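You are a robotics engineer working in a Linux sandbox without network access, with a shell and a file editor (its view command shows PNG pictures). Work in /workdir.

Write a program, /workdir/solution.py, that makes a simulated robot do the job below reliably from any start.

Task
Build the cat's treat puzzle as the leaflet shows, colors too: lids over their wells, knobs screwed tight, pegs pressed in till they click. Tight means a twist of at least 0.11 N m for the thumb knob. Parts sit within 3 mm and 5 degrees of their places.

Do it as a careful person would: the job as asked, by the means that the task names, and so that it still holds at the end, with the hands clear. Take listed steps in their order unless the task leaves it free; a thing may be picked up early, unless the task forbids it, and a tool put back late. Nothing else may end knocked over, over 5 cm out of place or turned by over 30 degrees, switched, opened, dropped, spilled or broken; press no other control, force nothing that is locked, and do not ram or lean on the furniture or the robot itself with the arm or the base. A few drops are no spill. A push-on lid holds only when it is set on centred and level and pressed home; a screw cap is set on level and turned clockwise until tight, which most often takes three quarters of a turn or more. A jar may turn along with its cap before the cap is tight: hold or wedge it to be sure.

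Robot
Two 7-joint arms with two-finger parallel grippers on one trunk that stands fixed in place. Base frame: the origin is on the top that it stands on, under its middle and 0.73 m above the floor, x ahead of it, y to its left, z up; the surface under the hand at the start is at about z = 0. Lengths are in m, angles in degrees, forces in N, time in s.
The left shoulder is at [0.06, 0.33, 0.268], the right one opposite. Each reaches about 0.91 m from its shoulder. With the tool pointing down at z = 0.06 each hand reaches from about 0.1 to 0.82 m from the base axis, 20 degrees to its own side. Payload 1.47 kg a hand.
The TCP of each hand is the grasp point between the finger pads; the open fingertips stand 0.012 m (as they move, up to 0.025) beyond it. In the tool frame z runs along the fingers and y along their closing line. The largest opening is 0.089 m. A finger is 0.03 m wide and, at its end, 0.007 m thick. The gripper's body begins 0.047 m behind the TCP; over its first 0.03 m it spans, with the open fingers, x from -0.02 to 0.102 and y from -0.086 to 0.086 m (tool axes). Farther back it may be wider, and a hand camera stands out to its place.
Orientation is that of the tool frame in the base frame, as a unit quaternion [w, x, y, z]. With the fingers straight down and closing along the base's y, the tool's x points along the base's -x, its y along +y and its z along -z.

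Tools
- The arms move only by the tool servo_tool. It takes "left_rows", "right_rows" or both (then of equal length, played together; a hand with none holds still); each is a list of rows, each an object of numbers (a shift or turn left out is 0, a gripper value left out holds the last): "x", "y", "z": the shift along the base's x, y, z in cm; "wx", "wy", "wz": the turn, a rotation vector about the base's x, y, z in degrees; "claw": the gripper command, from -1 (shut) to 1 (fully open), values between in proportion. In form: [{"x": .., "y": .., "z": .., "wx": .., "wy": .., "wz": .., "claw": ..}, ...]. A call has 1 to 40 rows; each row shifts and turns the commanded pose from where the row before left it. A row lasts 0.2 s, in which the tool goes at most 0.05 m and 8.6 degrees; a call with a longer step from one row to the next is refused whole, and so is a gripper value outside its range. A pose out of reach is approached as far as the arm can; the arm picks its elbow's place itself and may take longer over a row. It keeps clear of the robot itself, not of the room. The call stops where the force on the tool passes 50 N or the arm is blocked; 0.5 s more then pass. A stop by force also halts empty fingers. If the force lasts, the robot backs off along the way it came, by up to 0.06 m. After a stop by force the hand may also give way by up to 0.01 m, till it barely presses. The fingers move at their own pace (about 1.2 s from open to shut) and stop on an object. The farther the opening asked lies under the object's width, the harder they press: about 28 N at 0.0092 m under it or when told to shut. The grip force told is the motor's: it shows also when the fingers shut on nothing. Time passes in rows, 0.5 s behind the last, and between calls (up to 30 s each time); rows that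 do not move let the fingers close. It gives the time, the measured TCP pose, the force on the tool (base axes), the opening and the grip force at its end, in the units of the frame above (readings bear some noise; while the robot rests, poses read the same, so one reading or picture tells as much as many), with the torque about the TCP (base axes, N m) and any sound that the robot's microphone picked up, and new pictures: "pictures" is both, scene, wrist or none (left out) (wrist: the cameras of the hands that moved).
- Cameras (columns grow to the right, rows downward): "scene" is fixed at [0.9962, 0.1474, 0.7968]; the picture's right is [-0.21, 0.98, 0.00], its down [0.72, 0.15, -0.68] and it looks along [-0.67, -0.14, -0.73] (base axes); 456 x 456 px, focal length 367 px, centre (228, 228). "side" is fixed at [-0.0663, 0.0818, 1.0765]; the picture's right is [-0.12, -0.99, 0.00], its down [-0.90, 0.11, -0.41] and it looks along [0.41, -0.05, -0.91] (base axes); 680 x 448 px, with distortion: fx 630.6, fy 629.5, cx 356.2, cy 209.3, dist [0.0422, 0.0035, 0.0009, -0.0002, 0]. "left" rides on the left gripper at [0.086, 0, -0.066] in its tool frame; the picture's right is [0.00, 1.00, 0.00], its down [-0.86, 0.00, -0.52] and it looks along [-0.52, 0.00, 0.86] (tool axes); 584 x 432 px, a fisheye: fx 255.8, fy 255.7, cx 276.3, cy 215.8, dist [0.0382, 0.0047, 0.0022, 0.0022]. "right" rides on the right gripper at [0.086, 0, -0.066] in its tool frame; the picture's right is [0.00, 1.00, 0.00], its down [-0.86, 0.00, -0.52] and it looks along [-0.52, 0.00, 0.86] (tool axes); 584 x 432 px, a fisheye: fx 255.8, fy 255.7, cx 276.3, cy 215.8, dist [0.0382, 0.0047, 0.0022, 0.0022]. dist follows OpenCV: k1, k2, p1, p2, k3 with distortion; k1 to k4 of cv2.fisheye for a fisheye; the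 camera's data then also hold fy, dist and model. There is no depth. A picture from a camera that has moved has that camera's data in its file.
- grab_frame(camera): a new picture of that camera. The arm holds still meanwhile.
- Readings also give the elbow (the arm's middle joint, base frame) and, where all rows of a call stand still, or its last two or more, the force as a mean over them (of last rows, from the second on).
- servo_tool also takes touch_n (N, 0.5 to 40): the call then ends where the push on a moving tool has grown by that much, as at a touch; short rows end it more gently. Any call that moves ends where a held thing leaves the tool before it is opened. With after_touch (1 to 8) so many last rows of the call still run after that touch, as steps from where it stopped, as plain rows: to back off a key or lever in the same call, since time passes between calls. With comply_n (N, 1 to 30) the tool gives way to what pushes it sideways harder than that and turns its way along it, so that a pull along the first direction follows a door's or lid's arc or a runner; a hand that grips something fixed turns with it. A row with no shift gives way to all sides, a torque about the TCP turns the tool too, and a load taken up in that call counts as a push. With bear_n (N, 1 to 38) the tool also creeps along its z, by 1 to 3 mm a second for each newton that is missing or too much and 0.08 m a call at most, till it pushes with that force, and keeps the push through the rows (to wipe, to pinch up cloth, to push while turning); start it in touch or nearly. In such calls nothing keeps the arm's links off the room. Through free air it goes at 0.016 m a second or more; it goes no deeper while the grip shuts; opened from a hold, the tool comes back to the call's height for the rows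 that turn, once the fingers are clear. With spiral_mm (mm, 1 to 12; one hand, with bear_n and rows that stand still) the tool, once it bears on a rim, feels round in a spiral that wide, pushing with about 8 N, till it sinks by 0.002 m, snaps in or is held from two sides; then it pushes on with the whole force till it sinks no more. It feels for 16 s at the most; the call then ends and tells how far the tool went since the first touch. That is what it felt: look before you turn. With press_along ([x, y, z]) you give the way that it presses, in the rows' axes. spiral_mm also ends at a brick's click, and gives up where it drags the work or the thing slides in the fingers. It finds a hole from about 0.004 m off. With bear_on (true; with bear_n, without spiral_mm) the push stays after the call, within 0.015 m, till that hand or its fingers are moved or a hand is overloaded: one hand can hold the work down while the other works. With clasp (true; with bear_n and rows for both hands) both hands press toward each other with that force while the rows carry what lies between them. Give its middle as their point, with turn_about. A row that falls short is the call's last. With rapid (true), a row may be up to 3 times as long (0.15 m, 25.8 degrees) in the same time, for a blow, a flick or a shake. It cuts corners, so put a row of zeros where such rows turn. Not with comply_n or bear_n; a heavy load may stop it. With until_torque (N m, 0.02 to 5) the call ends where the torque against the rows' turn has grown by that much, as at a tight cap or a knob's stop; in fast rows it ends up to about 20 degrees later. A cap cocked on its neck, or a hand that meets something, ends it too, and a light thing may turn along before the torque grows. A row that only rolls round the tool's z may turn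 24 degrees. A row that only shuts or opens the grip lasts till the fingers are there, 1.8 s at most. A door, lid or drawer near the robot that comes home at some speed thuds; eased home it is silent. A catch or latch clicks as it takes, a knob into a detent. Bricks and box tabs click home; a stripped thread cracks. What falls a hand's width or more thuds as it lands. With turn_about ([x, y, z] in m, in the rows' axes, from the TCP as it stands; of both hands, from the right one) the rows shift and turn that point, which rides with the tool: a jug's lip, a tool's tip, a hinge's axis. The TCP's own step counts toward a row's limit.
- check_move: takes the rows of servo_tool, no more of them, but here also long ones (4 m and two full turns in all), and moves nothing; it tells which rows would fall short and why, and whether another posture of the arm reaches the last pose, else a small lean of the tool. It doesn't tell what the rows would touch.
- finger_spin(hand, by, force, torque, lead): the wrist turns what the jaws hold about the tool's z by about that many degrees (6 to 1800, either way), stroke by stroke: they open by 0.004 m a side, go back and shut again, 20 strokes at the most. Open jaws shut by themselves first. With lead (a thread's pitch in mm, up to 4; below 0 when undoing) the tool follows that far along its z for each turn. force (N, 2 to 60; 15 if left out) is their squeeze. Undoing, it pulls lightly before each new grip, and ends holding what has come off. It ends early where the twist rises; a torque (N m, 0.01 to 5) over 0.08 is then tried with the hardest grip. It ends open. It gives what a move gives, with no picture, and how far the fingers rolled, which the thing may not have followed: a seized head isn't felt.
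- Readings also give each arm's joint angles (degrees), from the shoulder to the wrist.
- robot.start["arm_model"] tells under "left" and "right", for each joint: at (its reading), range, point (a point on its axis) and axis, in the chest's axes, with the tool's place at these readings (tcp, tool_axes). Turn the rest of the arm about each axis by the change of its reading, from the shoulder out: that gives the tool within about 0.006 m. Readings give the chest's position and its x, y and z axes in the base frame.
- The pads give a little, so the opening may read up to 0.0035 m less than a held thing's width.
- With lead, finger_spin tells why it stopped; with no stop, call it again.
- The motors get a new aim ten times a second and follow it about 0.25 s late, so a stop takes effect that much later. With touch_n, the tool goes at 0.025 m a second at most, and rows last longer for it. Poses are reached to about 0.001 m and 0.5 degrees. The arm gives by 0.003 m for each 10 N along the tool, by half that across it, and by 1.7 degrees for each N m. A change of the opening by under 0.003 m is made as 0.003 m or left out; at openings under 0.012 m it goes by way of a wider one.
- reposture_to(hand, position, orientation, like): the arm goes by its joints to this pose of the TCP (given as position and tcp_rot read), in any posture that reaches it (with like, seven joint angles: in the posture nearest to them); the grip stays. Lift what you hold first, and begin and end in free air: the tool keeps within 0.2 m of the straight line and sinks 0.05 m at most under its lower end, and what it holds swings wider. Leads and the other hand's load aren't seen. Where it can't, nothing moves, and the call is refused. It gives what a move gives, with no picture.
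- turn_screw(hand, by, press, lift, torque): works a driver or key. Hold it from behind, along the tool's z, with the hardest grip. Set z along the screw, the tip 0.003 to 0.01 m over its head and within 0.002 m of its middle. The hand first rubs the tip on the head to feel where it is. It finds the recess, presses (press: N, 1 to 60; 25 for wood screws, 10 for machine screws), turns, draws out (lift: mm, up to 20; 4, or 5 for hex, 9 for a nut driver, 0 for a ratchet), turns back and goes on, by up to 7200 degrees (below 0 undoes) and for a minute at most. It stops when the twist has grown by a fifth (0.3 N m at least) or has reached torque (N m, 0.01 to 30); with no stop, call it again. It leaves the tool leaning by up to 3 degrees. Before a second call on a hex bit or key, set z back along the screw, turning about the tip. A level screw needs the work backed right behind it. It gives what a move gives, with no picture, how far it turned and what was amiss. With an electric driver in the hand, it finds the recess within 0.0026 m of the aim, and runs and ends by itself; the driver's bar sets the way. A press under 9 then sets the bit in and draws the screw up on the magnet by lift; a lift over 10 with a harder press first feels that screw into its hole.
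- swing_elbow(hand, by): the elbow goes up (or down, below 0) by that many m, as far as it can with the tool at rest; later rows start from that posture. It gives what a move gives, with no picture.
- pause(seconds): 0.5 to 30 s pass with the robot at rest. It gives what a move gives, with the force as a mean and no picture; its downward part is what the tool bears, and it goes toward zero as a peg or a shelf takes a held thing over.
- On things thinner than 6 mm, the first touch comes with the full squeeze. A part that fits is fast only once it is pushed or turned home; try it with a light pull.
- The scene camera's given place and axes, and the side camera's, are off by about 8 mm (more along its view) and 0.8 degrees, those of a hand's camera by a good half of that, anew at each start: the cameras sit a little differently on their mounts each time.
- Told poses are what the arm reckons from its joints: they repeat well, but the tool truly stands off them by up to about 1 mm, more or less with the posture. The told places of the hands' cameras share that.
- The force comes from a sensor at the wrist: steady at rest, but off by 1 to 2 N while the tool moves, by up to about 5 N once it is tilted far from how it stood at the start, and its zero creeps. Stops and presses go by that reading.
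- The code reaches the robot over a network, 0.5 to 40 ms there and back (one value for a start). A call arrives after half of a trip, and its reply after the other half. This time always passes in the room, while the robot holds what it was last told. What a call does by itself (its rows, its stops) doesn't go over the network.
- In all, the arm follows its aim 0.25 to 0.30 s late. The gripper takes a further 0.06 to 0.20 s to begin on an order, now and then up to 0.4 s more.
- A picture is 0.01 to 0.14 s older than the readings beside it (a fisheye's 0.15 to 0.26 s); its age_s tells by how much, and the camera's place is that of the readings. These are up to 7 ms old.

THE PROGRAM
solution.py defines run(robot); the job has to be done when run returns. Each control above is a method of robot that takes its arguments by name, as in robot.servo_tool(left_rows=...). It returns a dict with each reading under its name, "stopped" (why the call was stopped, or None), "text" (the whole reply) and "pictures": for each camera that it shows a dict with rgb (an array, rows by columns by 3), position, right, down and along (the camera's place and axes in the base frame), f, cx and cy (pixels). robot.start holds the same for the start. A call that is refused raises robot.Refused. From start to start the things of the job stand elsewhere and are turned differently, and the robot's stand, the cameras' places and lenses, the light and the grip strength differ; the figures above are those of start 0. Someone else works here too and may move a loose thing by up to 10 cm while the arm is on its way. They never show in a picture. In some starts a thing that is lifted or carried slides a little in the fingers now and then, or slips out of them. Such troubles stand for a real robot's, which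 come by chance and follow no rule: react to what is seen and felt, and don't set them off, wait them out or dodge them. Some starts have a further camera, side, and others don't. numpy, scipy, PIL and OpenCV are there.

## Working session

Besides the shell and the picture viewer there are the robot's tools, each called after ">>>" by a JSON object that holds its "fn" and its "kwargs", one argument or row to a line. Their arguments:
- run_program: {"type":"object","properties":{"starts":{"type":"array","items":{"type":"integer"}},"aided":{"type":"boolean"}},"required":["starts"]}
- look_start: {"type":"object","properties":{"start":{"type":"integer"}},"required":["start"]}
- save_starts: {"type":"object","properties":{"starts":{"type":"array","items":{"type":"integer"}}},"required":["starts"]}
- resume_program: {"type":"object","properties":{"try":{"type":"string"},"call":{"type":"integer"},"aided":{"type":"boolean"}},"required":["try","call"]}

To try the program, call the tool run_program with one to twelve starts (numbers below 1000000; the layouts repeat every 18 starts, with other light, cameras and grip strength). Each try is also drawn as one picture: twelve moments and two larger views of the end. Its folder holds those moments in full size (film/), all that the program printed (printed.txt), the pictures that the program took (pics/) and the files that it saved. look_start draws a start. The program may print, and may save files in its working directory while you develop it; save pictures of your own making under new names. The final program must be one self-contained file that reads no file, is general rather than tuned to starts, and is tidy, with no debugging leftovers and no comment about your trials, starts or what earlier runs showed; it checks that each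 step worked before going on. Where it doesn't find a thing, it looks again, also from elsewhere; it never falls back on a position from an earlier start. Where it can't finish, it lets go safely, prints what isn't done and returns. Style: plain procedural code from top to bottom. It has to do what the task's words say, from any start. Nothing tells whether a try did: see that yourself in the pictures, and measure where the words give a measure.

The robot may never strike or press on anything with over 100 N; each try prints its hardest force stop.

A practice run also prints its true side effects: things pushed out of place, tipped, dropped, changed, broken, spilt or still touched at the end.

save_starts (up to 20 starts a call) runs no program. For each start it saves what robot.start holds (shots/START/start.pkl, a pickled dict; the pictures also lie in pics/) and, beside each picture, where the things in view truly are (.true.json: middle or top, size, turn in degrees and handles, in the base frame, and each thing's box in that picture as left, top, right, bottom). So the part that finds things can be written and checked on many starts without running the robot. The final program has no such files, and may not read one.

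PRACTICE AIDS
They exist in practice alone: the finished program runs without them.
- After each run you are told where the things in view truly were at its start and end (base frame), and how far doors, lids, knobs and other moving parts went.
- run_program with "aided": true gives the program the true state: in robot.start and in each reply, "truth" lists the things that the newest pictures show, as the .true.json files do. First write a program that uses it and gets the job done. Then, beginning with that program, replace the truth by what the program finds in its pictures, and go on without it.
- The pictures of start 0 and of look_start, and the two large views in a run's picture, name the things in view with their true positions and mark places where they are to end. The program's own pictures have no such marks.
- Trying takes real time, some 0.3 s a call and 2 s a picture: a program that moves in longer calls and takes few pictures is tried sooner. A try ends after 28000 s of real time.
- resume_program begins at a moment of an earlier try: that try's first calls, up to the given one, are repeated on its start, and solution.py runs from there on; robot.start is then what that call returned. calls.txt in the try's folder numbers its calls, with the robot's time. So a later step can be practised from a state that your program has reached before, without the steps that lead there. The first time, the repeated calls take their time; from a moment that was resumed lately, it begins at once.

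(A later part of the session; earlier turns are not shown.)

```bash
cd /workdir/w; ls; ls ../runs | tail -20; wc -l src/*.py; cat mk.sh ev.sh dr.sh lg.sh
```

```text
a.py
b.py
ba.py
base.py
cal0.pkl
cal_all.pkl
data0.pkl
data12.pkl
data5.pkl
dev_collect.py
dev_e1.py
dev_e2.py
dev_e3.py
dev_e4.py
dev_e5.py
dev_log.py
dev_r8.py
dev_res.py
dr.sh
e1.py
e10.py
e11.py
e12.py
e13.py
e14.py
e15.py
e16.py
e17.py
e18.py
e2.py
e3.py
e4.py
e5.py
ed.py
ev.sh
fing.pkl
geo.py
grips.py
inhand.pkl
kin.py
lg.sh
lib.py
mk.sh
mont.py
o1
o2
sets.py
shapefit.py
src
src_v1
src_v2
src_v3
src_v4
t1.py
t10.py
t11.py
t12.py
t13.py
t14.py
t15.py
t2.py
t20.py
t21.py
t22.py
t23.py
t24.py
t25.py
t26.py
t27.py
t28.py
t29.py
t3.py
t30.py
t31.py
t32.py
t33.py
t4.py
t40.py
t41.py
t42.py
t43.py
t44.py
t45.py
t46.py
t47.py
t48.py
t49.py
t5.py
t50.py
t51.py
t52.py
t53.py
t54.py
t55.py
t56.py
t57.py
t58.py
t59.py
t6.py
t60.py
t61.py
t62.py
t63.py
t64.py
t65.py
t66.py
t67.py
t7.py
t70.py
t71.py
t72.py
t73.py
t74.py
t75.py
t76.py
t77.py
t78.py
t8.py
t9.py
v.png
v0.png
v12.png
v2.png
v5.png
v_cup.png
v_drum.png
v_knob.png
v_lid.png
v_post.png
vs.pkl
wide0.pkl
wide1.pkl
018_start1501
018_start1502
018_start1504
019_start1205
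019_start1208
019_start1212
019_start1502
019_start1504
019_start1506
020_start1212
020_start1502
020_start1504
020_start1509
020_start1511
021_start15
021_start1501
021_start1511
021_start16
021_start17
021_start8
   202 src/00_head.py
    94 src/05_kinds.py
   152 src/10_arm.py
   209 src/20_cam.py
   267 src/30_scene.py
   244 src/40_parts.py
   192 src/45_find.py
    59 src/50_leaflet.py
   391 src/60_grasp.py
   354 src/70_build.py
  2164 total
#!/bin/bash
cd /workdir/w; cat src/*.py $@ > ../solution.py; python3 -m py_compile ../solution.py; rm -rf ../__pycache__
#!/bin/bash
# notable events
for r in "$@"; do echo "== $r"; grep -n -E "VERDICT|SUPPRESSED|TIGHT|NO WAY|LAID|FORCED|DOUBT |> build|> put_down|> make_room|> push_lid|out of reach|> search|FORGET|DOUBTED|SHORT|False|< pick None|< line_up None|find_base_again|spiral|heard: [^s]|left the tool|passed its limit|blocked|Traceback|Error" ../runs/$r/log.txt | sed -E "s/stops so far: [0-9]+, the hardest at [0-9]+ N( \/ )?//; s/ +/ /g; s/, 'press_along': \[0, 0, -1\]//; s/\* servo_tool//; s/cpu[0-9.]+//" | awk '/> build/{b=$0;next}{if(b)print substr(b,1,60);b="";print "   " substr($0,1,150)}'; done
#!/bin/bash
# drops and what was found after
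for r in "$@"; do echo "== $r"; grep -n -E "> build|< build False|FORCED|FOUND|DOUBT <|SUPPRESSED|TIGHT|NO WAY|LAID|< close_on False|< lift False|sits_right False|press_home False|screw_tight False|VERDICT|blocked|passed its" ../runs/$r/log.txt | awk -F: '$1>60' | sed -E "s/ +/ /g; s/: [0-9]+ [0-9.]+ /: /; s/cpu[0-9.]+//; s/([0-9]\.[0-9]{3})[0-9]/\1/g; s/doubt //" | awk '/> build/{b=$0;next}{if(b)print substr(b,1,40);b="";print "   " substr($0,1,110)}'; done
#!/bin/bash
# lg.sh run from to
sed -n "$2,$3p" ../runs/$1/log.txt | grep -v -E '\{\} .*w [0-9.]+ stops so far: [0-9]+, the hardest at [0-9]+ N$' | sed -E 's/stops so far: [0-9]+, the hardest at [0-9]+ N( \/ )?//; s/ +/ /g' | cut -c1-${4:-230}
```

```bash
cd /workdir/w; cat src/00_head.py src/05_kinds.py src/10_arm.py
```

```text
"""Builds the cat's treat puzzle in the order of its leaflet.

The hand cameras are calibrated on the holes of the puzzle base. Each part is then found by its
colour, measured by fitting its shape to two pictures, gripped where the hand is clear, measured
again between the fingers, set in by touch and checked. Pegs lie on their sides, so one hand picks
them up and passes them head first to the other, which presses them in.

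Lengths are in m and angles in degrees. A pose is a pair (position, rotation matrix).
"""
import contextlib
import functools
import itertools

import cv2
import numpy as np
from scipy.optimize import least_squares
from scipy.spatial.transform import Rotation

HANDS = ("left", "right")
OTHER = {"left": "right", "right": "left"}
SIDE = {"left": 1.0, "right": -1.0}
UP = np.array([0.0, 0.0, 1.0])
DOWN = np.diag([-1.0, 1.0, -1.0])
FULL_OPENING = 0.0888
PAD_HALF = 0.015
CAMERA_IN_TOOL = np.array([0.086, 0.0, -0.066])
CAMERA_TURN = Rotation.from_euler("ZX", [90, -31.2], degrees=True).as_matrix()
CAMERA_AXIS = CAMERA_TURN[:, 2]

# The puzzle base, about the middle of its top: x away from the robot, y to the left.
BASE_THICKNESS = 0.025
STUD_HEIGHT = 0.024
THREAD_START = 0.020
KNOB_SEAT = 0.013
WELL_DEPTH = 0.014
CLICK_TRAVEL = 0.005
SOCKETS = [(0.068, 0.112), (0.068, 0.032)]
PEG_HOLES = [(0.072, -0.040), (0.072, -0.120), (0.040, -0.080), (0.005, -0.120)]
LID_WELLS = [(0.002, 0.082), (0.002, -0.015)]
STUDS = [(0.002, 0.122), (0.002, 0.025)]
CUP_WELLS = [(-0.062, 0.100), (-0.062, 0.020), (-0.062, -0.060)]
BASE = (np.array([0.100, 0.150]),
        [(xy, 0.0103, "square") for xy in SOCKETS] + [(xy, 0.0062, "round") for xy in PEG_HOLES]
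        + [(xy, 0.0158, "round") for xy in LID_WELLS] + [(xy, 0.0216, "round") for xy in CUP_WELLS])

# The project board and what belongs to it, about the middle of its mat.
MAT_HALF = np.array([0.185, 0.400])
MAT_THICKNESS = 0.009
RACK = (np.array([0.020, 0.0925]), [((0.0, y), 0.0066, "round") for y in (-0.0675, -0.0225, 0.0225, 0.0675)])
RACK_TOP = np.array([0.115, -0.2825, 0.017])
STAND_HALF = np.array([0.020, 0.065])
STAND_TOP = np.array([0.115, 0.265, 0.017])
LEAFLET_FOOT = np.array([0.2, 0.0, -0.008])
LEAFLET_LEAN = 29.6
TALLEST_LOOSE = 0.105
PLAN_MIDDLE = np.array([0.0, -0.10, 0.045])
PLAN_SCALE = 0.348

LEAST_SCORE = 0.3
GOOD_SCORE = 0.45
LEAST_EDGES = 25
LEAST_ROOM = 0.0015
ROUTE_ROOM = 0.018
SHOULDER_ROOM = 0.27
FLOOR_CREDIT = 0.004
STAND_OFF = 0.06
HOVER = 0.012
TOUCH = 4
ARM_GIVE = 0.00025
PUSH_STEP = 0.003
SEATING_FORCE = 10
CLICK_FORCE = 41
KNOB_TORQUE = 0.16
KNOB_LEAD = 0.00125
ATTEMPTS = 8
LEVEL_SLACK = (0.02, 0.02, 0.0004, 0.3, 0.3, 30)

state = {}


# ---------------------------------------------------------------- geometry

def unit(v):
    return v / (np.linalg.norm(v, axis=-1, keepdims=True) + 1e-12)


def turn(*degrees):
    """The rotation matrix of a rotation vector."""
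    return cv2.Rodrigues(np.radians(np.array(degrees, float).ravel()))[0]


def turn_between(first, second):
    """The rotation vector that takes one orientation to another."""
    return np.degrees(Rotation.from_matrix(second @ first.T).as_rotvec())


def turn_apart(first, second):
    """The angle by which two poses differ."""
    return np.degrees(np.arccos(np.clip((np.sum(first[1] * second[1]) - 1) / 2, -1, 1)))


def close_to(first, second, shift, rotation):
    return np.linalg.norm(first[0] - second[0]) < shift and turn_apart(first, second) < rotation


def heading(v):
    return np.degrees(np.arctan2(v[1], v[0]))


def angle_between(first, second):
    return np.degrees(np.arccos(np.clip(unit(first) @ unit(second), -1, 1)))


def turn_onto(first, second):
    """The least rotation that takes one direction onto another."""
    return turn(angle_between(first, second) * unit(np.cross(first, second)))


def wrapped(angle, period=360.0):
    return (angle + period / 2) % period - period / 2


def pointing(yaw, pitch=0.0):
    """Fingers down, turned by yaw; a positive pitch lowers the camera's side of the hand."""
    return turn(0, 0, yaw) @ turn(0, -pitch, 0) @ DOWN


def placed(pose, points):
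    return np.asarray(points) @ pose[1].T + pose[0]


def chained(outer, inner):
    return placed(outer, inner[0]), outer[1] @ inner[1]


def inverse(pose):
    return -pose[1].T @ pose[0], pose[1].T


def shifted(pose, by):
    return pose[0] + by, pose[1]


def swivelled(pose, pivot, yaw):
    """The pose turned about a plumb line through the pivot."""
    return pivot + turn(0, 0, yaw) @ (pose[0] - pivot), turn(0, 0, yaw) @ pose[1]


def nudged(pose, change):
    """The pose shifted by change[:3] and turned about its own origin by change[3:] (radians)."""
    return pose[0] + change[:3], cv2.Rodrigues(np.array(change[3:6], float))[0] @ pose[1]


def ring(radius, z=0.0, count=36, centre=(0.0, 0.0)):
    t = np.arange(count) * 2 * np.pi / count
    return np.c_[centre[0] + radius * np.cos(t), centre[1] + radius * np.sin(t), np.full(count, z)]


def box_points(low, high, spacing):
    """Points on the faces of a box."""
    axes = [np.linspace(min(a, b), max(a, b), 2 + int(abs(b - a) / spacing)) for a, b in zip(low, high)]
    grid = np.stack(np.meshgrid(*axes, indexing="ij"), -1)
    outer = np.ones(grid.shape[:3], bool)
    outer[1:-1, 1:-1, 1:-1] = False
    return grid[outer]


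def middle_of_points(points):
    return (points.min(0) + points.max(0)) / 2


def lathe(*profile):
    """Points of a round body about z, from pairs of radius and height."""
    return np.vstack([ring(radius, z) for radius, z in profile])


def rod(radius, start, end, z):
    """Points of a round bar along x."""
    return lathe((radius, start), (radius, end))[:, [2, 0, 1]] + [0, 0, z]


def fingertip(opening):
    """How far the fingertips stand beyond the TCP."""
    return 0.025 - 0.0547 + np.sqrt(0.0547 ** 2 - ((opening - 0.018) / 2) ** 2)


def hand_boxes(opening):
    """The gripper as boxes (low corner, high corner) in the tool frame; the fingers come first."""
    tip, inner, outer = fingertip(opening), opening / 2, 0.053 + 0.39 * opening
    middle = (inner + 0.02 + outer) / 2
    finger = [((-PAD_HALF, inner, tip - 0.045), (PAD_HALF, inner + 0.007, tip)),
              ((-0.008, inner + 0.007, tip - 0.045), (0.008, inner + 0.014, tip - 0.011)),
              ((-0.016, inner + 0.001, tip - 0.065), (0.016, inner + 0.020, tip - 0.037)),
              ((-0.009, inner + 0.020, -0.075), (0.009, middle, tip - 0.048)),
              ((-0.009, middle, -0.080), (0.009, outer, tip - 0.062))]
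    boxes = [(np.array(low) * [1, s, 1], np.array(high) * [1, s, 1]) for low, high in finger for s in (1, -1)]
    body = [((-0.027, -0.056, -0.100), (0.027, 0.056, -0.045)), ((-0.040, -0.053, -0.200), (0.040, 0.053, -0.100)),
            ((-0.060, -0.025, -0.122), (-0.030, 0.025, -0.080)), ((0.072, -0.017, -0.100), (0.110, 0.017, -0.050)),
            ((-0.050, -0.050, -0.295), (0.050, 0.050, -0.200))]
    return boxes + [(np.array(low), np.array(high)) for low, high in body]


# ---------------------------------------------------------------- the parts
# A part's frame has its origin under the part and z up as it is built in.
#   colours: one for each part of the kind        area: about what a camera sees of that colour
#   pieces:  convex, each with its colour (None: the part's own)
#   holes:   rims (middle, radius) round a dark inside
#   solids:  (middle, half sizes, round) for tests of clearance and sight
#   rests:   the ways it can lie, the usual one first, each with the yaws to try
#   turns:   the yaws that leave it the same      alike: turns of it that look nearly the same
#   holds:   grasps from above: (yaws, the point between the fingertips, width, cost)
#   waists:  where along it the fingers of a hand that passes it on may sit

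TENON = 0.012
LID_HOLE = 0.040
FORK_FLOOR = 0.085
FORK_DEPTH = 0.015
AXLE_HEIGHT = 0.050
AXLE_RADIUS = 0.004
COLLAR_RADIUS = 0.008
GLOSSY = ("red", "yellow", "wood")
UPRIGHT, ON_SIDE, ON_HEAD = np.eye(3), turn(90, 0, 0), turn(180, 0, 0)
ALL_ROUND, HALF_ROUND = range(0, 360, 15), range(0, 180, 15)
LEANING = [(turn(50, 0, 0), ALL_ROUND), (turn(0, 50, 0), ALL_ROUND)]


def peg_kind(length, colour, waists):
    head = [(0.002 + 0.007 * np.cos(a), length - 0.007 + 0.007 * np.sin(a)) for a in np.radians([0, 22, 45, 68, 90])]
    return {"colours": [colour] * 2, "area": 0.018 * (length - TENON), "height": length, "width": 0.018,
            "pieces": [(None, lathe((0.009, TENON), *head)),
                       ("wood", lathe((0.005, 0), (0.006, 0.0015), (0.006, TENON)))],
            "holes": [],
            "solids": [((0, 0, (length + TENON) / 2 - 0.001), (0.009, 0.009, (length - TENON) / 2 - 0.001), True),
                       ((0, 0, length / 2), (0.006, 0.006, length / 2), True)],
            "rests": [(ON_SIDE, ALL_ROUND), (UPRIGHT, [0]), LEANING[0]], "turns": ALL_ROUND, "alike": [],
            "holds": [(ALL_ROUND, (0, 0, length - 0.020), 0.018, 0)], "waists": waists}


KINDS = {
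    "lid": {
        "colours": ["teal"] * 2, "area": 0.0024, "height": 0.012, "width": 0.042,
        "pieces": [(None, np.vstack([ring(radius, z, 48, (x, 0)) for radius, x in ((0.0209, 0), (0.0129, LID_HOLE))
                                     for z in (0, 0.012)]))],
        "holes": [((LID_HOLE, 0, 0.012), 0.0048)],
        "solids": [((share * LID_HOLE, 0, 0.006), (0.021 - share * 0.008,) * 2 + (0.006,), True)
                   for share in np.linspace(0, 1, 4)],
        "rests": [(UPRIGHT, ALL_ROUND), *LEANING], "turns": [0], "alike": [],
        "holds": [([0, 180], (0.004, 0, 0.002), 0.042, 0), ([0, 180], (-0.008, 0, 0.002), 0.042, 0.3),
                  ([90, 270], (0.016, 0, 0.002), 0.074, 0.2), ([20, 160, 200, 340], (-0.008, 0, 0.002), 0.042, 0.9)],
        "waists": []},
    "knob": {
        "colours": ["white"] * 2, "area": 0.0008, "height": 0.020, "width": 0.028,
        "pieces": [(None, lathe((0.014, 0), (0.014, 0.018), (0.0134, 0.020)))],
        "holes": [((0, 0, 0), 0.0044)],
        "solids": [((0, 0, 0.010), (0.014, 0.014, 0.010), True)],
        "rests": [(UPRIGHT, [0]), (ON_SIDE, ALL_ROUND)], "turns": ALL_ROUND, "alike": [ON_HEAD],
        "holds": [(ALL_ROUND, (0, 0, 0.005), 0.028, 0)], "waists": []},
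    "cup": {
        "colours": ["red", "yellow", "blue"], "area": 0.0019, "height": 0.038, "width": 0.042,
        "pieces": [(None, lathe((0.0209, 0), (0.0209, 0.036))), (None, lathe((0.0222, 0.0375), (0.0222, 0.0378)))],
        "holes": [((0, 0, 0.0378), 0.0171)],
        "solids": [((0, 0, 0.019), (0.021, 0.021, 0.019), True)],
        "rests": [(UPRIGHT, [0]), (ON_SIDE, ALL_ROUND)], "turns": ALL_ROUND, "alike": [ON_HEAD],
        "holds": [(ALL_ROUND, (0, 0, 0.023), 0.042, 0)], "waists": [0.004]},
    "short peg": peg_kind(0.050, "orange", [0.012, 0.008]),
    "tall peg": peg_kind(0.067, "green", [0.028, 0.020, 0.012]),
    "post": {
        "colours": ["brown"] * 2, "area": 0.0015, "height": 0.100, "width": 0.020,
        "pieces": [(None, box_points((-0.01, -0.01, 0), (0.01, 0.01, FORK_FLOOR), 1))]
        + [(None, box_points((-0.01, s * 0.0053, FORK_FLOOR), (0.01, s * 0.01, 0.100), 1)) for s in (1, -1)],
        "holes": [],
        "solids": [((0, 0, FORK_FLOOR / 2), (0.01, 0.01, FORK_FLOOR / 2), False)]
        + [((0, s * 0.0077, 0.0925), (0.01, 0.0023, 0.0075), False) for s in (1, -1)],
        "rests": [(UPRIGHT, HALF_ROUND), (ON_SIDE, ALL_ROUND), (turn(0, 90, 0), ALL_ROUND), *LEANING],
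        "turns": [0, 180], "alike": [turn(0, 0, 90)],
        "holds": [([0, 90, 180, 270], (0, 0, 0.066), 0.020, 0)], "waists": [0.045, 0.030]},
    "drum": {
        "colours": ["white"], "area": 0.0025, "height": 0.0705, "width": 0.042,
        "pieces": [(None, lathe((0.0208, 0.062), (0.0208, 0.0705))), ("purple", lathe((0.0198, 0), (0.0198, 0.062)))]
        + [("wood", rod(AXLE_RADIUS, s * 0.0286, s * 0.053, AXLE_HEIGHT)) for s in (1, -1)]
        + [("wood", rod(COLLAR_RADIUS, s * 0.020, s * 0.0286, AXLE_HEIGHT)) for s in (1, -1)],
        "holes": [((0, 0, 0.0705), 0.0054)],
        "solids": [((0, 0, 0.031), (0.020, 0.020, 0.031), True), ((0, 0, 0.0662), (0.021, 0.021, 0.0043), True),
                   ((0, 0, AXLE_HEIGHT), (0.053, 0.003, 0.003), False)],
        "rests": [(UPRIGHT, HALF_ROUND), (ON_SIDE, ALL_ROUND)], "turns": [0, 180],
        "alike": [turn(0, 0, yaw) for yaw in range(20, 180, 20)],
        "holds": [([0, 180], (0, 0, 0.046), 0.042, 0), ([20, 160, 200, 340], (0, 0, 0.046), 0.042, 0.2)],
        "waists": [0.022]},
}
for shape in KINDS.values():
    shape["outline"] = np.vstack([points[::1 + len(points) // 40] for _, points in shape["pieces"]])
    shape["body"] = [(colour, points) for colour, points in shape["pieces"] if colour != "wood"]
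    shape["middle"] = middle_of_points(shape["outline"])
    shape["heart"] = middle_of_points(np.vstack([points for _, points in shape["body"]]))


# ---------------------------------------------------------------- arms

def command(name, **arguments):
    """Calls a control of the robot, and keeps its readings and what it heard."""
    reply = getattr(state["robot"], name)(**arguments)
    if "left_position" in reply:
        state["reading"] = reply
    state["heard"] += "".join(line for line in reply["text"].splitlines() if line.startswith("heard"))
    return reply


def reading(hand, name):
    return np.array(state["reading"][f"{hand}_{name}"], float)


def tool_pose(hand):
    w, x, y, z = reading(hand, "tcp_rot")
    return reading(hand, "position"), Rotation.from_quat([x, y, z, w]).as_matrix()


def opening_of(hand):
    return float(reading(hand, "width"))


def claw_for(opening):
    return float(np.clip(2 * opening / FULL_OPENING - 1, -1, 1))


def arm_at(hand, joints):
    """The tool's pose, and a point and the axis of each joint, for these joint angles."""
    model = state["robot"].start["arm_model"][hand]
    frame, points, axes = state["chest"], [], []
    for point, axis, angle in zip(model["point"], model["axis"], np.asarray(joints) - model["at"]):
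        point, axis = np.array(point), unit(np.array(axis))
        points.append(placed(frame, point))
        axes.append(frame[1] @ axis)
        rotation = turn(axis * angle)
        frame = chained(frame, (point - rotation @ point, rotation))
    return chained(frame, (np.array(model["tcp"]), np.array(model["tool_axes"]).T)), np.array(points), np.array(axes)


def joint_room(hand, joints):
    """How far the tightest joint is from an end of its range, or the wrist from being stretched straight."""
    limits = np.array(state["robot"].start["arm_model"][hand]["range"])
    return float(min((joints - limits[:, 0]).min(), (limits[:, 1] - joints).min(), joints[5] - 8))


def joints_for(hand, pose, seed):
    """Joint angles near the seed that reach the pose, the last one wound into its range, or None."""
    joints = np.array(seed, float)
    for _ in range(40):
        tool, points, axes = arm_at(hand, joints)
        error = np.r_[pose[0] - tool[0], 0.25 * np.radians(turn_between(tool[1], pose[1]))]
        if np.linalg.norm(error) < 5e-4:
            joints[6] = wrapped(joints[6])
            return joints
        jacobian = np.c_[np.cross(axes, tool[0] - points), 0.25 * axes].T
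        step = np.degrees(jacobian.T @ np.linalg.solve(jacobian @ jacobian.T + 2e-4 * np.eye(6), error))
        joints += step * min(1.0, 25.0 / np.abs(step).max())
    return None


def easy_joints(hand, pose):
    """The posture with the elbow up that reaches the pose, or None."""
    shoulder = arm_at(hand, np.zeros(7))[1][0]
    wrist = placed(pose, [0, 0, -0.247])
    bearing = -SIDE[hand] * heading(wrist - shoulder)
    seed = np.array([bearing + 15, -10, -15, 130, 0, 60, 0.0])
    tool, _, axes = arm_at(hand, seed)
    x = tool[1].T @ pose[1][:, 0]
    seed[6] = np.sign(axes[6] @ tool[1][:, 2]) * heading(x)
    return joints_for(hand, pose, seed)


def as_row(shift, rotation):
    return dict(zip(("x", "y", "z", "wx", "wy", "wz"), map(float, np.r_[100 * shift, rotation])))


def rows_through(poses, step=0.03, swing=7.0, ease=True):
    """Rows along straight lines through the poses, slower at both ends of each line."""
    rows = []
    for start, end in zip(poses, poses[1:]):
        shift, rotation = end[0] - start[0], turn_between(start[1], end[1])
        count = int(np.ceil(max(np.linalg.norm(shift) / step, np.linalg.norm(rotation) / swing, 1e-6)))
        shares = np.r_[0.5, np.ones(count - 1), 0.5] if ease and count > 1 else np.ones(count)
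        rows += [as_row(shift * share, rotation * share) for share in shares / shares.sum()]
    return rows


def play(hand, rows, **options):
    """Runs any number of rows; tells why they stopped early, or None."""
    for first in range(0, len(rows), 40):
        stopped = command("servo_tool", **{f"{hand}_rows": rows[first:first + 40]}, **options)["stopped"]
        if stopped:
            return stopped
    return None


def move(hand, *poses, step=0.03, swing=7.0, opening=None, **options):
    rows = rows_through([tool_pose(hand), *poses], step, swing, ease="touch_n" not in options)
    if opening is not None:
        rows[0]["claw"] = claw_for(opening)
    return play(hand, rows, **options)


def settle(hand, pose):
    """Goes to a pose nearby and takes out what the arm misses it by."""
    for _ in range(3):
        if move(hand, pose, step=0.01, swing=4.0) or near(hand, pose, 0.0004, 0.4):
            break


def near(hand, pose, shift=0.004, rotation=2.0):
    return close_to(tool_pose(hand), pose, shift, rotation)


def backed(pose, distance):
    """The pose drawn back along the fingers."""
    return shifted(pose, -distance * pose[1][:, 2])


def set_opening(hand, opening):
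    command("servo_tool", **{f"{hand}_rows": [{"claw": claw_for(opening)}]})


def push(hand, force):
    """Presses straight down in steps, till the force is reached or something has clicked home, and eases off.

    Under such a load the arm gives way outward, so each step leans in, and takes out what is left of that.
    """
    start, rest = tool_pose(hand)[0], reading(hand, "contact_force")
    inward = unit((state["shoulder"][hand] - start) * [1, 1, 0])
    aim, load = start, np.zeros(3)
    while load[2] < (SEATING_FORCE if "snap" in state["heard"] else force) and start[2] - aim[2] < 0.05:
        step = (start - tool_pose(hand)[0] + ARM_GIVE * load) * [1, 1, 0] + PUSH_STEP * (0.4 * inward - UP)
        if play(hand, [as_row(step, np.zeros(3))]):
            return
        aim, load = aim + step, reading(hand, "contact_force") - rest
    play(hand, [as_row((tool_pose(hand)[0] - aim) / 3, np.zeros(3))] * 3)


def winding(hand, start, end, joints):
    """Poses from start to end that turn the hand the way its last joint allows."""
    goal = easy_joints(hand, end)
    if goal is None:
        return [end]
    count = 1 + int(np.abs(goal - joints).max() / 100)
    between = [(start[0] + share * (end[0] - start[0]), arm_at(hand, joints + share * (goal - joints))[0][1])
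               for share in np.arange(1, count) / count]
    return between + [end]
```

```bash
cd /workdir/w; cat src/20_cam.py src/30_scene.py
```

```text
# ---------------------------------------------------------------- cameras

def as_view(hand, picture):
    """A hand camera's picture, with the hands' poses and openings and the camera's pose that follows from them."""
    view = dict(picture, hand=hand, hands={name: (tool_pose(name), opening_of(name)) for name in HANDS})
    return mounted(view, state["mount"][hand])


def mounted(view, mount):
    """The view with its camera off its nominal place by a shift and a turn in the camera's own axes."""
    nominal = chained(view["hands"][view["hand"]][0], (CAMERA_IN_TOOL, CAMERA_TURN))
    return dict(view, pose=chained(nominal, nudged((np.zeros(3), np.eye(3)), mount)))


def shoot(hand):
    command("pause", seconds=0.6)
    return as_view(hand, command("grab_frame", camera=hand)["pictures"][hand])


def fisheye_gain(view, angle):
    return np.polyval(np.r_[view["dist"][::-1], 1.0], angle ** 2)


def pixels_of(view, points):
    local = (np.asarray(points) - view["pose"][0]) @ view["pose"][1]
    radius = np.hypot(local[..., 0], local[..., 1]) + 1e-12
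    angle = np.arctan2(radius, local[..., 2])
    scale = (angle * fisheye_gain(view, angle) / radius)[..., None]
    return local[..., :2] * scale * [view["f"], view["fy"]] + [view["cx"], view["cy"]]


def rays_of(view, pixels):
    flat = (np.asarray(pixels, float) - [view["cx"], view["cy"]]) / [view["f"], view["fy"]]
    radius = np.linalg.norm(flat, axis=-1, keepdims=True) + 1e-12
    angle = radius
    for _ in range(6):
        angle = radius / fisheye_gain(view, angle)
    return np.concatenate([flat / radius * np.sin(angle), np.cos(angle)], -1) @ view["pose"][1].T


def points_at_height(view, pixels, z):
    rays = rays_of(view, pixels)
    return view["pose"][0] + rays * ((z - view["pose"][0][2]) / np.minimum(rays[..., 2:], -1e-3))


def paint_hull(mask, view, points, value=1):
    """Fills the outline of those points that lie before the camera."""
    points = points[unit(points - view["pose"][0]) @ view["pose"][1][:, 2] > 0.1]
    if len(points) > 2:
        cv2.fillConvexPoly(mask, cv2.convexHull(np.round(pixels_of(view, points)).astype(np.int32)), value)


def open_pixels(view, margin=3, parts=()):
    """The pixels inside the lens circle that neither the camera's own hand nor the given parts hide."""
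    height, width = view["rgb"].shape[:2]
    rows, columns = np.mgrid[:height, :width]
    hidden = (np.hypot(columns - view["cx"], rows - view["cy"]) > 1.1 * view["f"]).astype(np.uint8)
    tool, opening = view["hands"][view["hand"]]
    for low, high in hand_boxes(opening)[:11]:
        paint_hull(hidden, view, placed(tool, box_points(low, high, 0.02)))
    for part in parts:
        for _, points in KINDS[part["kind"]]["pieces"]:
            paint_hull(hidden, view, placed(part["pose"], points))
    hidden[[0, -1]] = 1
    hidden[:, [0, -1]] = 1
    return cv2.dilate(hidden, np.ones((2 * margin + 1,) * 2, np.uint8)) == 0


def sampled(image, pixels):
    """The image at these pixels, interpolated; 0 outside."""
    if not pixels.size:
        return np.zeros(pixels.shape[:-1] + image.shape[2:], np.float32)
    grid = pixels.astype(np.float32).reshape(len(pixels), -1, 2)
    values = cv2.remap(np.asarray(image, np.float32), grid, None, cv2.INTER_LINEAR)
    return values.reshape(pixels.shape[:-1] + image.shape[2:])


def edges_near(image, pixels, normals, reach):
    """Where the image rises most steeply along each normal, how steeply, and whether within reach."""
    offsets = np.arange(-reach - 0.5, reach + 0.51, 0.5)
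    profile = sampled(image, pixels[:, None] + offsets[:, None] * normals[:, None])
    slope = profile[:, 2:] - profile[:, :-2]
    best = slope.argmax(1)
    inner = np.clip(best, 1, slope.shape[1] - 2)
    before, peak, after = (slope[np.arange(len(best)), inner + k] for k in (-1, 0, 1))
    fine = np.clip(0.5 * (before - after) / np.minimum(before - 2 * peak + after, -1e-9), -1, 1)
    return pixels + (offsets[inner + 1] + 0.5 * fine)[:, None] * normals, peak, best == inner


def looking_at(target, distance, yaw, pitch):
    """The tool's pose that puts the target in the middle of its camera's picture."""
    rotation = pointing(yaw, pitch)
    return np.asarray(target) - rotation @ (CAMERA_IN_TOOL + distance * CAMERA_AXIS), rotation


# ---------------------------------------------------------------- wooden plates with holes: the base and the rack

def rim_of(centre, half, shape):
    """Points on the rim of an opening, and the directions from there onto the wood."""
    if shape == "round":
        outward = ring(1.0, count=24)
        return outward * half + [*centre, 0], outward
    half = np.r_[np.ones(2) * half, 0]
    sides = ring(1.0, count=4).round()
    along = np.linspace(-0.7, 0.7, 6) if half[1] < 0.05 else np.linspace(-0.9, 0.9, 30)
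    points = [(side + s * np.cross(UP, side)) * half + [*centre, 0] for side in sides for s in along]
    return np.array(points), np.repeat(sides, len(along), 0)


def rims_of(plate):
    rims = [rim_of(*opening) for opening in plate[1]]
    points, outward = rim_of((0, 0), plate[0], "square")
    rims.append((points, -outward))
    return np.vstack([rim[0] for rim in rims]), np.vstack([rim[1] for rim in rims])


def wood_at(plate, xy):
    """1 where a point in the plane of the plate's top lies on its wood, else 0."""
    wood = (np.abs(xy) < plate[0]).all(-1)
    for centre, half, shape in plate[1]:
        wood &= np.linalg.norm(xy - centre, ord=2 if shape == "round" else np.inf, axis=-1) > half
    return wood.astype(np.float32)


def detail_of(image, weight, blur=6):
    """The image less its local mean, where it has weight."""
    mean = cv2.GaussianBlur(image * weight, (0, 0), blur) / (cv2.GaussianBlur(weight, (0, 0), blur) + 1e-3)
    return (image - mean) * weight


def match_plate(view, plate, centre, span, yaws, heights):
    """The pose at which the plate's pattern of holes best matches the picture, and how well."""
    cell = 0.002
    redness = np.log(view["rgb"][..., 0] + 12.0)
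    usable = open_pixels(view, margin=10)
    reach = np.arange(-96, 97) * cell
    local = np.stack(np.meshgrid(reach, reach, indexing="ij"), -1)
    patterns = []
    for yaw in yaws:
        xy = local @ turn(0, 0, yaw)[:2, :2]
        patterns.append(detail_of(wood_at(plate, xy), (np.abs(xy) < plate[0] + 0.008).all(-1).astype(np.float32)))
    wide = np.arange(-96 - int(span / cell), 97 + int(span / cell)) * cell
    best = (None, -1.0)
    for z in heights:
        grid = np.stack(np.meshgrid(centre[0] + wide, centre[1] + wide, [z], indexing="ij"), -1)[:, :, 0]
        pixels = pixels_of(view, grid)
        detail = np.tanh(3 * detail_of(sampled(redness, pixels), sampled(usable, pixels)))
        for yaw, pattern in zip(yaws, patterns):
            scores = cv2.matchTemplate(detail, pattern, cv2.TM_CCORR) / (pattern ** 2).sum()
            i, j = np.unravel_index(scores.argmax(), scores.shape)
            if scores[i, j] > best[1]:
                best = ((grid[i + 96, j + 96], turn(0, 0, yaw)), float(scores[i, j]))
    return best


def rim_edges(view, pose, rims, reach, usable):
    """The rim points that show as an edge in the picture: (points, their pixels, the edges' normals)."""
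    points, outward = rims
    pixels = pixels_of(view, placed(pose, points))
    along = unit(pixels_of(view, placed(pose, points + 1e-4 * np.cross(outward, UP))) - pixels)
    normals = along[:, ::-1] * [1, -1]
    normals *= np.sign(((pixels_of(view, placed(pose, points + 1e-4 * outward)) - pixels) * normals).sum(1))[:, None]
    red = cv2.GaussianBlur(view["rgb"][..., 0].astype(np.float32), (0, 0), 0.7)
    found, slope, within = edges_near(red, pixels, normals, reach)
    keep = within & (slope > 1 + 0.05 * sampled(red, found + 2 * normals)) & (sampled(usable, pixels) > 0.99)
    return points[keep], found[keep], normals[keep]


def rim_errors(view, pose, edges):
    points, found, normals = edges
    return ((pixels_of(view, placed(pose, points)) - found) * normals).sum(1)


def fit_rims(views, pose, rims, usable, reaches, stiffness):
    """Moves the pose till the rims lie on the pictures' edges; gives it and, for each picture, the edges that agree."""
    def errors(change):
        misses = [rim_errors(view, nudged(pose, change), found) for view, found in zip(views, edges)]
        return np.concatenate(misses + [change * stiffness])

    change = np.zeros(6)
    for reach in reaches:
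        edges = [rim_edges(view, nudged(pose, change), rims, reach, mask) for view, mask in zip(views, usable)]
        change = least_squares(errors, change, loss="cauchy", f_scale=max(0.3, reach / 6), x_scale=1e-3, max_nfev=25).x
    pose = nudged(pose, change)
    return pose, [tuple(column[np.abs(rim_errors(view, pose, found)) < 0.7] for column in found)
                  for view, found in zip(views, edges)]


def fit_mount(hand, sightings):
    """Solves for the camera's place on its hand, and for the base's pose as this arm reckons it."""
    def errors(values):
        pose = nudged(state["base"], values[6:])
        misses = [rim_errors(mounted(view, values[:6]), pose, edges) for view, edges in sightings]
        return np.concatenate(misses + [values[:6] * 20, values[9:11] * 1000])

    fit = least_squares(errors, np.zeros(12), loss="soft_l1", f_scale=0.3, x_scale=1e-3)
    state["mount"][hand] = fit.x[:6]
    return nudged(state["base"], fit.x[6:]), float(np.median(np.abs(fit.fun)))


def sight_base(view):
    """The base's rims in a picture from a camera that may not be calibrated yet, or None."""
    (position, rotation), yaw = state["base"], heading(state["base"][1][:, 0])
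    pose, score = match_plate(view, BASE, position, 0.03, yaw + np.arange(-3, 3.1, 1.5),
                             position[2] + np.arange(-0.012, 0.0121, 0.004))
    pose, (edges,) = fit_rims([view], pose, rims_of(BASE), [open_pixels(view, margin=14)], (6, 4, 3, 2), 10)
    return (pose, edges) if len(edges[0]) > 150 else None


# ---------------------------------------------------------------- keeping clear of things

def solid(pose, centre, half, is_round=False):
    """A box, or a cylinder about z, with its middle at a point of the given frame."""
    return (placed(pose, np.array(centre, float)), pose[1]), np.array(half, float), is_round


def distance_to(body, points):
    (position, rotation), half, is_round = body
    local = (points - position) @ rotation
    if is_round:
        over = np.c_[np.hypot(local[:, 0], local[:, 1]) - half[0], np.abs(local[:, 2]) - half[2]]
    else:
        over = np.abs(local) - half
    return np.linalg.norm(np.maximum(over, 0), axis=1) + np.minimum(over.max(1), 0)


def ground():
    """What parts may lie on: the table, the mat and the base."""
    return [solid(state["board"], (0, 0, -MAT_THICKNESS - 0.1), (3, 3, 0.1)),
            solid(state["board"], (0, 0, -0.05), (*MAT_HALF, 0.05)),
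            solid(state["base"], (0, 0, -0.05), (*BASE[0], 0.05))]


def fixtures():
    """The racks, the leaflet, the gear beside the board, the camera pole and the arms' own columns."""
    board, room = state["board"], (np.zeros(3), np.eye(3))
    leaflet = chained(board, (LEAFLET_FOOT, turn(0, LEAFLET_LEAN, 0)))
    bodies = [solid(board, RACK_TOP - [0, 0, 0.02], (*RACK[0], 0.02)),
              solid(board, STAND_TOP - [0, 0, 0.02], (*STAND_HALF, 0.02)),
              solid(leaflet, (0.05, 0, 0.153), (0.05, 0.213, 0.155)),
              solid(board, (0.35, 0, 0.07), (0.05, 0.212, 0.09)),
              solid(board, (-0.17, 0.70, 0), (0.17, 0.25, 0.08)),
              solid(board, (0.10, 0.85, 0), (0.15, 0.30, 0.25)),
              solid(board, (-0.08, -0.62, 0), (0.11, 0.14, 0.05)),
              solid(room, (0, 0, 0.4), (0.06, 0.06, 0.4), True)]
    bodies += [solid(state["base"], (*xy, 0), (0.005, 0.005, STUD_HEIGHT), True) for xy in STUDS]
    for hand in HANDS:
        x, y, z = state["shoulder"][hand]
        bodies += [solid(room, (x, y, 0), (0.065, 0.065, 0.02), True), solid(room, (x, y, 0), (0.048, 0.048, z), True),
                   solid(room, (x, y, z), (0.08, 0.08, 0.08), True)]
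    return bodies


def solids_of(part):
    return [solid(part["pose"], *body) for body in KINDS[part["kind"]]["solids"]]


def obstacles(*ignored):
    """The fixtures and all parts that are not in a hand, but for the ignored ones."""
    skipped = [*ignored, *state["held"].values()]
    return fixtures() + [body for part in state["parts"] if not any(part is other for other in skipped)
                         for body in solids_of(part)]


def hand_solids(tool, opening):
    return [solid(tool, (low + high) / 2, np.abs(high - low) / 2) for low, high in hand_boxes(opening)]


def surroundings(hand, *ignored):
    """All that a hand has to keep clear of; till the parts are found, also wherever they might be."""
    other = OTHER[hand]
    bodies = ground() + obstacles(*ignored) + hand_solids(tool_pose(other), opening_of(other))
    if other in state["held"]:
        bodies += solids_of(state["held"][other])
    if not state["surveyed"]:
        bodies.append(solid(state["board"], (0, 0, 0), (1, 1, TALLEST_LOOSE)))
    return bodies


@functools.lru_cache(maxsize=64)
def hand_points(opening):
    boxes = hand_boxes(opening)
    return np.vstack([box_points(low, high, 0.006 if k < 4 else 0.014 if k < 14 else 0.03)
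                      for k, (low, high) in enumerate(boxes)])


def clearance(points, bodies, enough=0.05):
    """The least distance between the points and the bodies, up to what is enough."""
    low, high = points.min(0) - enough, points.max(0) + enough
    least = enough
    for body in bodies:
        extent = np.abs(body[0][1]) @ body[1]
        if (body[0][0] + extent > low).all() and (body[0][0] - extent < high).all():
            least = min(least, distance_to(body, points).min())
    return least


def moving_points(hand, opening=None):
    """The hand, as it is or opened this far, and what it holds, in the tool frame."""
    points = hand_points(opening_of(hand))
    if opening is not None:
        points = np.vstack([points, hand_points(opening)])
    part = state["held"].get(hand)
    if part is not None:
        points = np.vstack([points, placed(part["grip"], KINDS[part["kind"]]["outline"])])
    return points


def along(poses, step=0.02, swing=10.0):
    """Closely spaced poses on the straight lines through the given ones."""
    for start, end in zip(poses, poses[1:]):
        shift, rotation = end[0] - start[0], turn_between(start[1], end[1])
        count = 1 + int(max(np.linalg.norm(shift) / step, np.linalg.norm(rotation) / swing))
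        for share in np.arange(1, count + 1) / count:
            yield start[0] + share * shift, turn(share * rotation) @ start[1]


def plumbed(pose):
    return pose[0], turn_onto(pose[1][:, 2], -UP) @ pose[1]


def route(hand, goal, opening):
    """The lowest clear way to the goal, up, over and down, if need be with the hand plumb: its room and its poses."""
    start, joints = tool_pose(hand), reading(hand, "joint angles")
    points, bodies = moving_points(hand, opening), surroundings(hand)
    lowest = min(start[0][2], goal[0][2])
    best = (-np.inf, None)
    for plumb in (False, True):
        for height in np.arange(lowest, max(0.36, lowest + 0.01), 0.015):
            first, last = (shifted(pose, UP * max(0.0, height - pose[0][2])) for pose in (start, goal))
            if best[0] > 0.005 and min(posture_room(hand, first), posture_room(hand, last)) < 0:
                break
            over = ([first, plumbed(first), *winding(hand, plumbed(first), plumbed(last), joints), last] if plumb
                    else [first, *winding(hand, first, last, joints)])
            room = ROUTE_ROOM
            for pose in itertools.chain([first, last], along(over)):
                room = min(room, clearance(placed(pose, points), bodies, ROUTE_ROOM))
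                if room <= best[0] + 0.001 * np.sign(best[0]):
                    break
            else:
                best = (room, over + [goal])
            if best[0] > ROUTE_ROOM - 0.001:
                break
        if best[0] > 0.005:
            break
    return best


def go(hand, goal, opening=None):
    """Follows the route to the goal, by touch if it is tight; tells why it stopped early, or None."""
    room, poses = route(hand, goal, opening)
    if room < clearance(placed(tool_pose(hand), moving_points(hand)), surroundings(hand), 0.0) - 0.003:
        return "no clear way"
    step, swing = (0.025, 7.0) if hand in state["held"] else (0.04, 8.0)
    care = {} if room > 0.002 else {"touch_n": 2 * TOUCH}
    return move(hand, *poses, step=step, swing=swing, opening=opening, **care)


def travel(hand, goal, opening=None):
    """Takes the hand to the goal, if need be from a fresh posture; tells whether it got there."""
    if not go(hand, goal, opening) and not near(hand, goal):
        park(hand)
        go(hand, goal, opening)
    return near(hand, goal)


def posture_room(hand, pose):
    """How far the tightest joint stays from its end at this pose, in the usual posture."""
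    joints = easy_joints(hand, pose)
    return -90.0 if joints is None else joint_room(hand, joints)


def effort(hand, pose):
    """How far the arm's joints have to turn to get to the pose."""
    joints = easy_joints(hand, pose)
    return np.inf if joints is None else float(np.abs(joints - reading(hand, "joint angles")).max())


def park(hand):
    """Takes the hand out of the other's way, to its own end of the board, with the arm in its usual posture."""
    goal = (state["shoulder"][hand] * [1, 1, 0] + [0.34, 0.10 * SIDE[hand], 0.30], pointing(180))
    if not near(hand, goal, 0.02, 10):
        go(hand, goal)
    if effort(hand, goal) > 70 and tool_pose(hand)[0][2] > 0.2:
        x, y, z, w = Rotation.from_matrix(goal[1]).as_quat()
        with contextlib.suppress(state["robot"].Refused):
            command("reposture_to", hand=hand, position=goal[0].tolist(), orientation=[w, x, y, z],
                    like=easy_joints(hand, goal).tolist())


def hidden_from(position, target, bodies):
    sight = np.linspace(position, target + unit(position - target) * 0.015, 40)
    return clearance(sight, bodies, 0.01) < 0.003


def viewpoints(hand, target, distance, ignored=(), pitches=(-20, 0, 15), apart_from=None):
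    """Clear poses from which the hand's camera sees the target, the handiest first."""
    points, bodies, screens = moving_points(hand), surroundings(hand), obstacles(*ignored)
    options = []
    for yaw, pitch in itertools.product(range(0, 360, 30), pitches):
        pose = looking_at(target, distance, yaw, pitch)
        camera = placed(pose, CAMERA_IN_TOOL)
        if clearance(placed(pose, points), bodies, 0.02) >= 0.02 and posture_room(hand, pose) > 8:
            cost = effort(hand, pose) + 300 * hidden_from(camera, np.asarray(target), screens)
            if apart_from is not None:
                parallax = angle_between(camera - target, placed(apart_from, CAMERA_IN_TOOL) - target)
                cost += 0.5 * turn_apart(pose, apart_from) + 12 * max(0.0, 35 - parallax)
            options.append((cost, pose))
    return [pose for _, pose in sorted(options, key=lambda option: option[0])]


# ---------------------------------------------------------------- finding the base and the board

def find_base(views):
    """Sets the base's rough pose from the picture that shows it best; tells whether one does."""
    heights = [MAT_THICKNESS + BASE_THICKNESS]
    matches = [match_plate(view, BASE, (0.4, 0.0), 0.3, np.arange(0, 360, 4), heights) for view in views]
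    pose, score = max(matches, key=lambda match: match[1])
    state["base"] = pose
    state["board"] = shifted(pose, -UP * BASE_THICKNESS)
    return score > 0.4


def calibrate(hand):
    """Looks at the base from several sides to find where the hand's camera really sits.

    Gives the base's pose as this arm reckons it and the pictures, or None.
    """
    sightings = []
    tours = [(0, -22, 0.26), (50, 18, 0.27), (100, -25, 0.22), (170, -12, 0.25), (110, 20, 0.28), (60, -10, 0.22),
             (20, 5, 0.28), (140, -15, 0.28)]
    for yaw, pitch, distance in tours:
        yaw = SIDE[hand] * yaw + heading(state["base"][1][:, 0])
        pose = looking_at(state["base"][0], distance, yaw, pitch)
        if posture_room(hand, pose) > 5 and travel(hand, pose):
            view = shoot(hand)
            sighting = sight_base(view)
            if sighting is not None:
                sightings.append((view, sighting[1]))
        if len(sightings) >= 5:
            pose, error = fit_mount(hand, sightings)
            if error < 0.3:
                return pose, [mounted(view, state["mount"][hand]) for view, _ in sightings]
    return None


def find_board(hand):
    """Sets the board's pose from its peg rack; tells whether the rack was seen."""
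    guess = placed(state["board"], RACK_TOP)
    yaw = heading(state["base"][1][:, 0])
    for distance in (0.26, 0.34):
        for pose in viewpoints(hand, guess, distance, pitches=(-20,))[:3]:
            if not travel(hand, pose):
                continue
            view = shoot(hand)
            rack, score = match_plate(view, RACK, guess, 0.12, yaw + np.arange(-30, 31, 2), [guess[2]])
            rack, (edges,) = fit_rims([view], rack, rims_of(RACK), [open_pixels(view)], (4, 3, 2),
                                      np.array([0, 0, 3e3, 1e5, 1e5, 0]))
            if score > 0.4 and len(edges[0]) > 100:
                state["board"] = chained((rack[0] * [1, 1, 0] + guess * UP, rack[1]), (-RACK_TOP, np.eye(3)))
                return True
    return False


def begin(robot):
    start = robot.start
    state.clear()
    state.update({"robot": robot, "reading": start, "parts": [], "held": {}, "surveyed": False,
                  "lost at": None, "heard": "", "failed grasps": [],
                  "faults": (robot.Refused, ValueError, cv2.error),
                  "balance": {hand: (0.0, 0.0, 130.0) for hand in HANDS},
                  "mount": {hand: np.zeros(6) for hand in HANDS},
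                  "chest": (np.array(start["chest position"]), np.array(start["chest axes"]).T)})
    state["shoulder"] = {hand: arm_at(hand, np.zeros(7))[1][0] for hand in HANDS}
```

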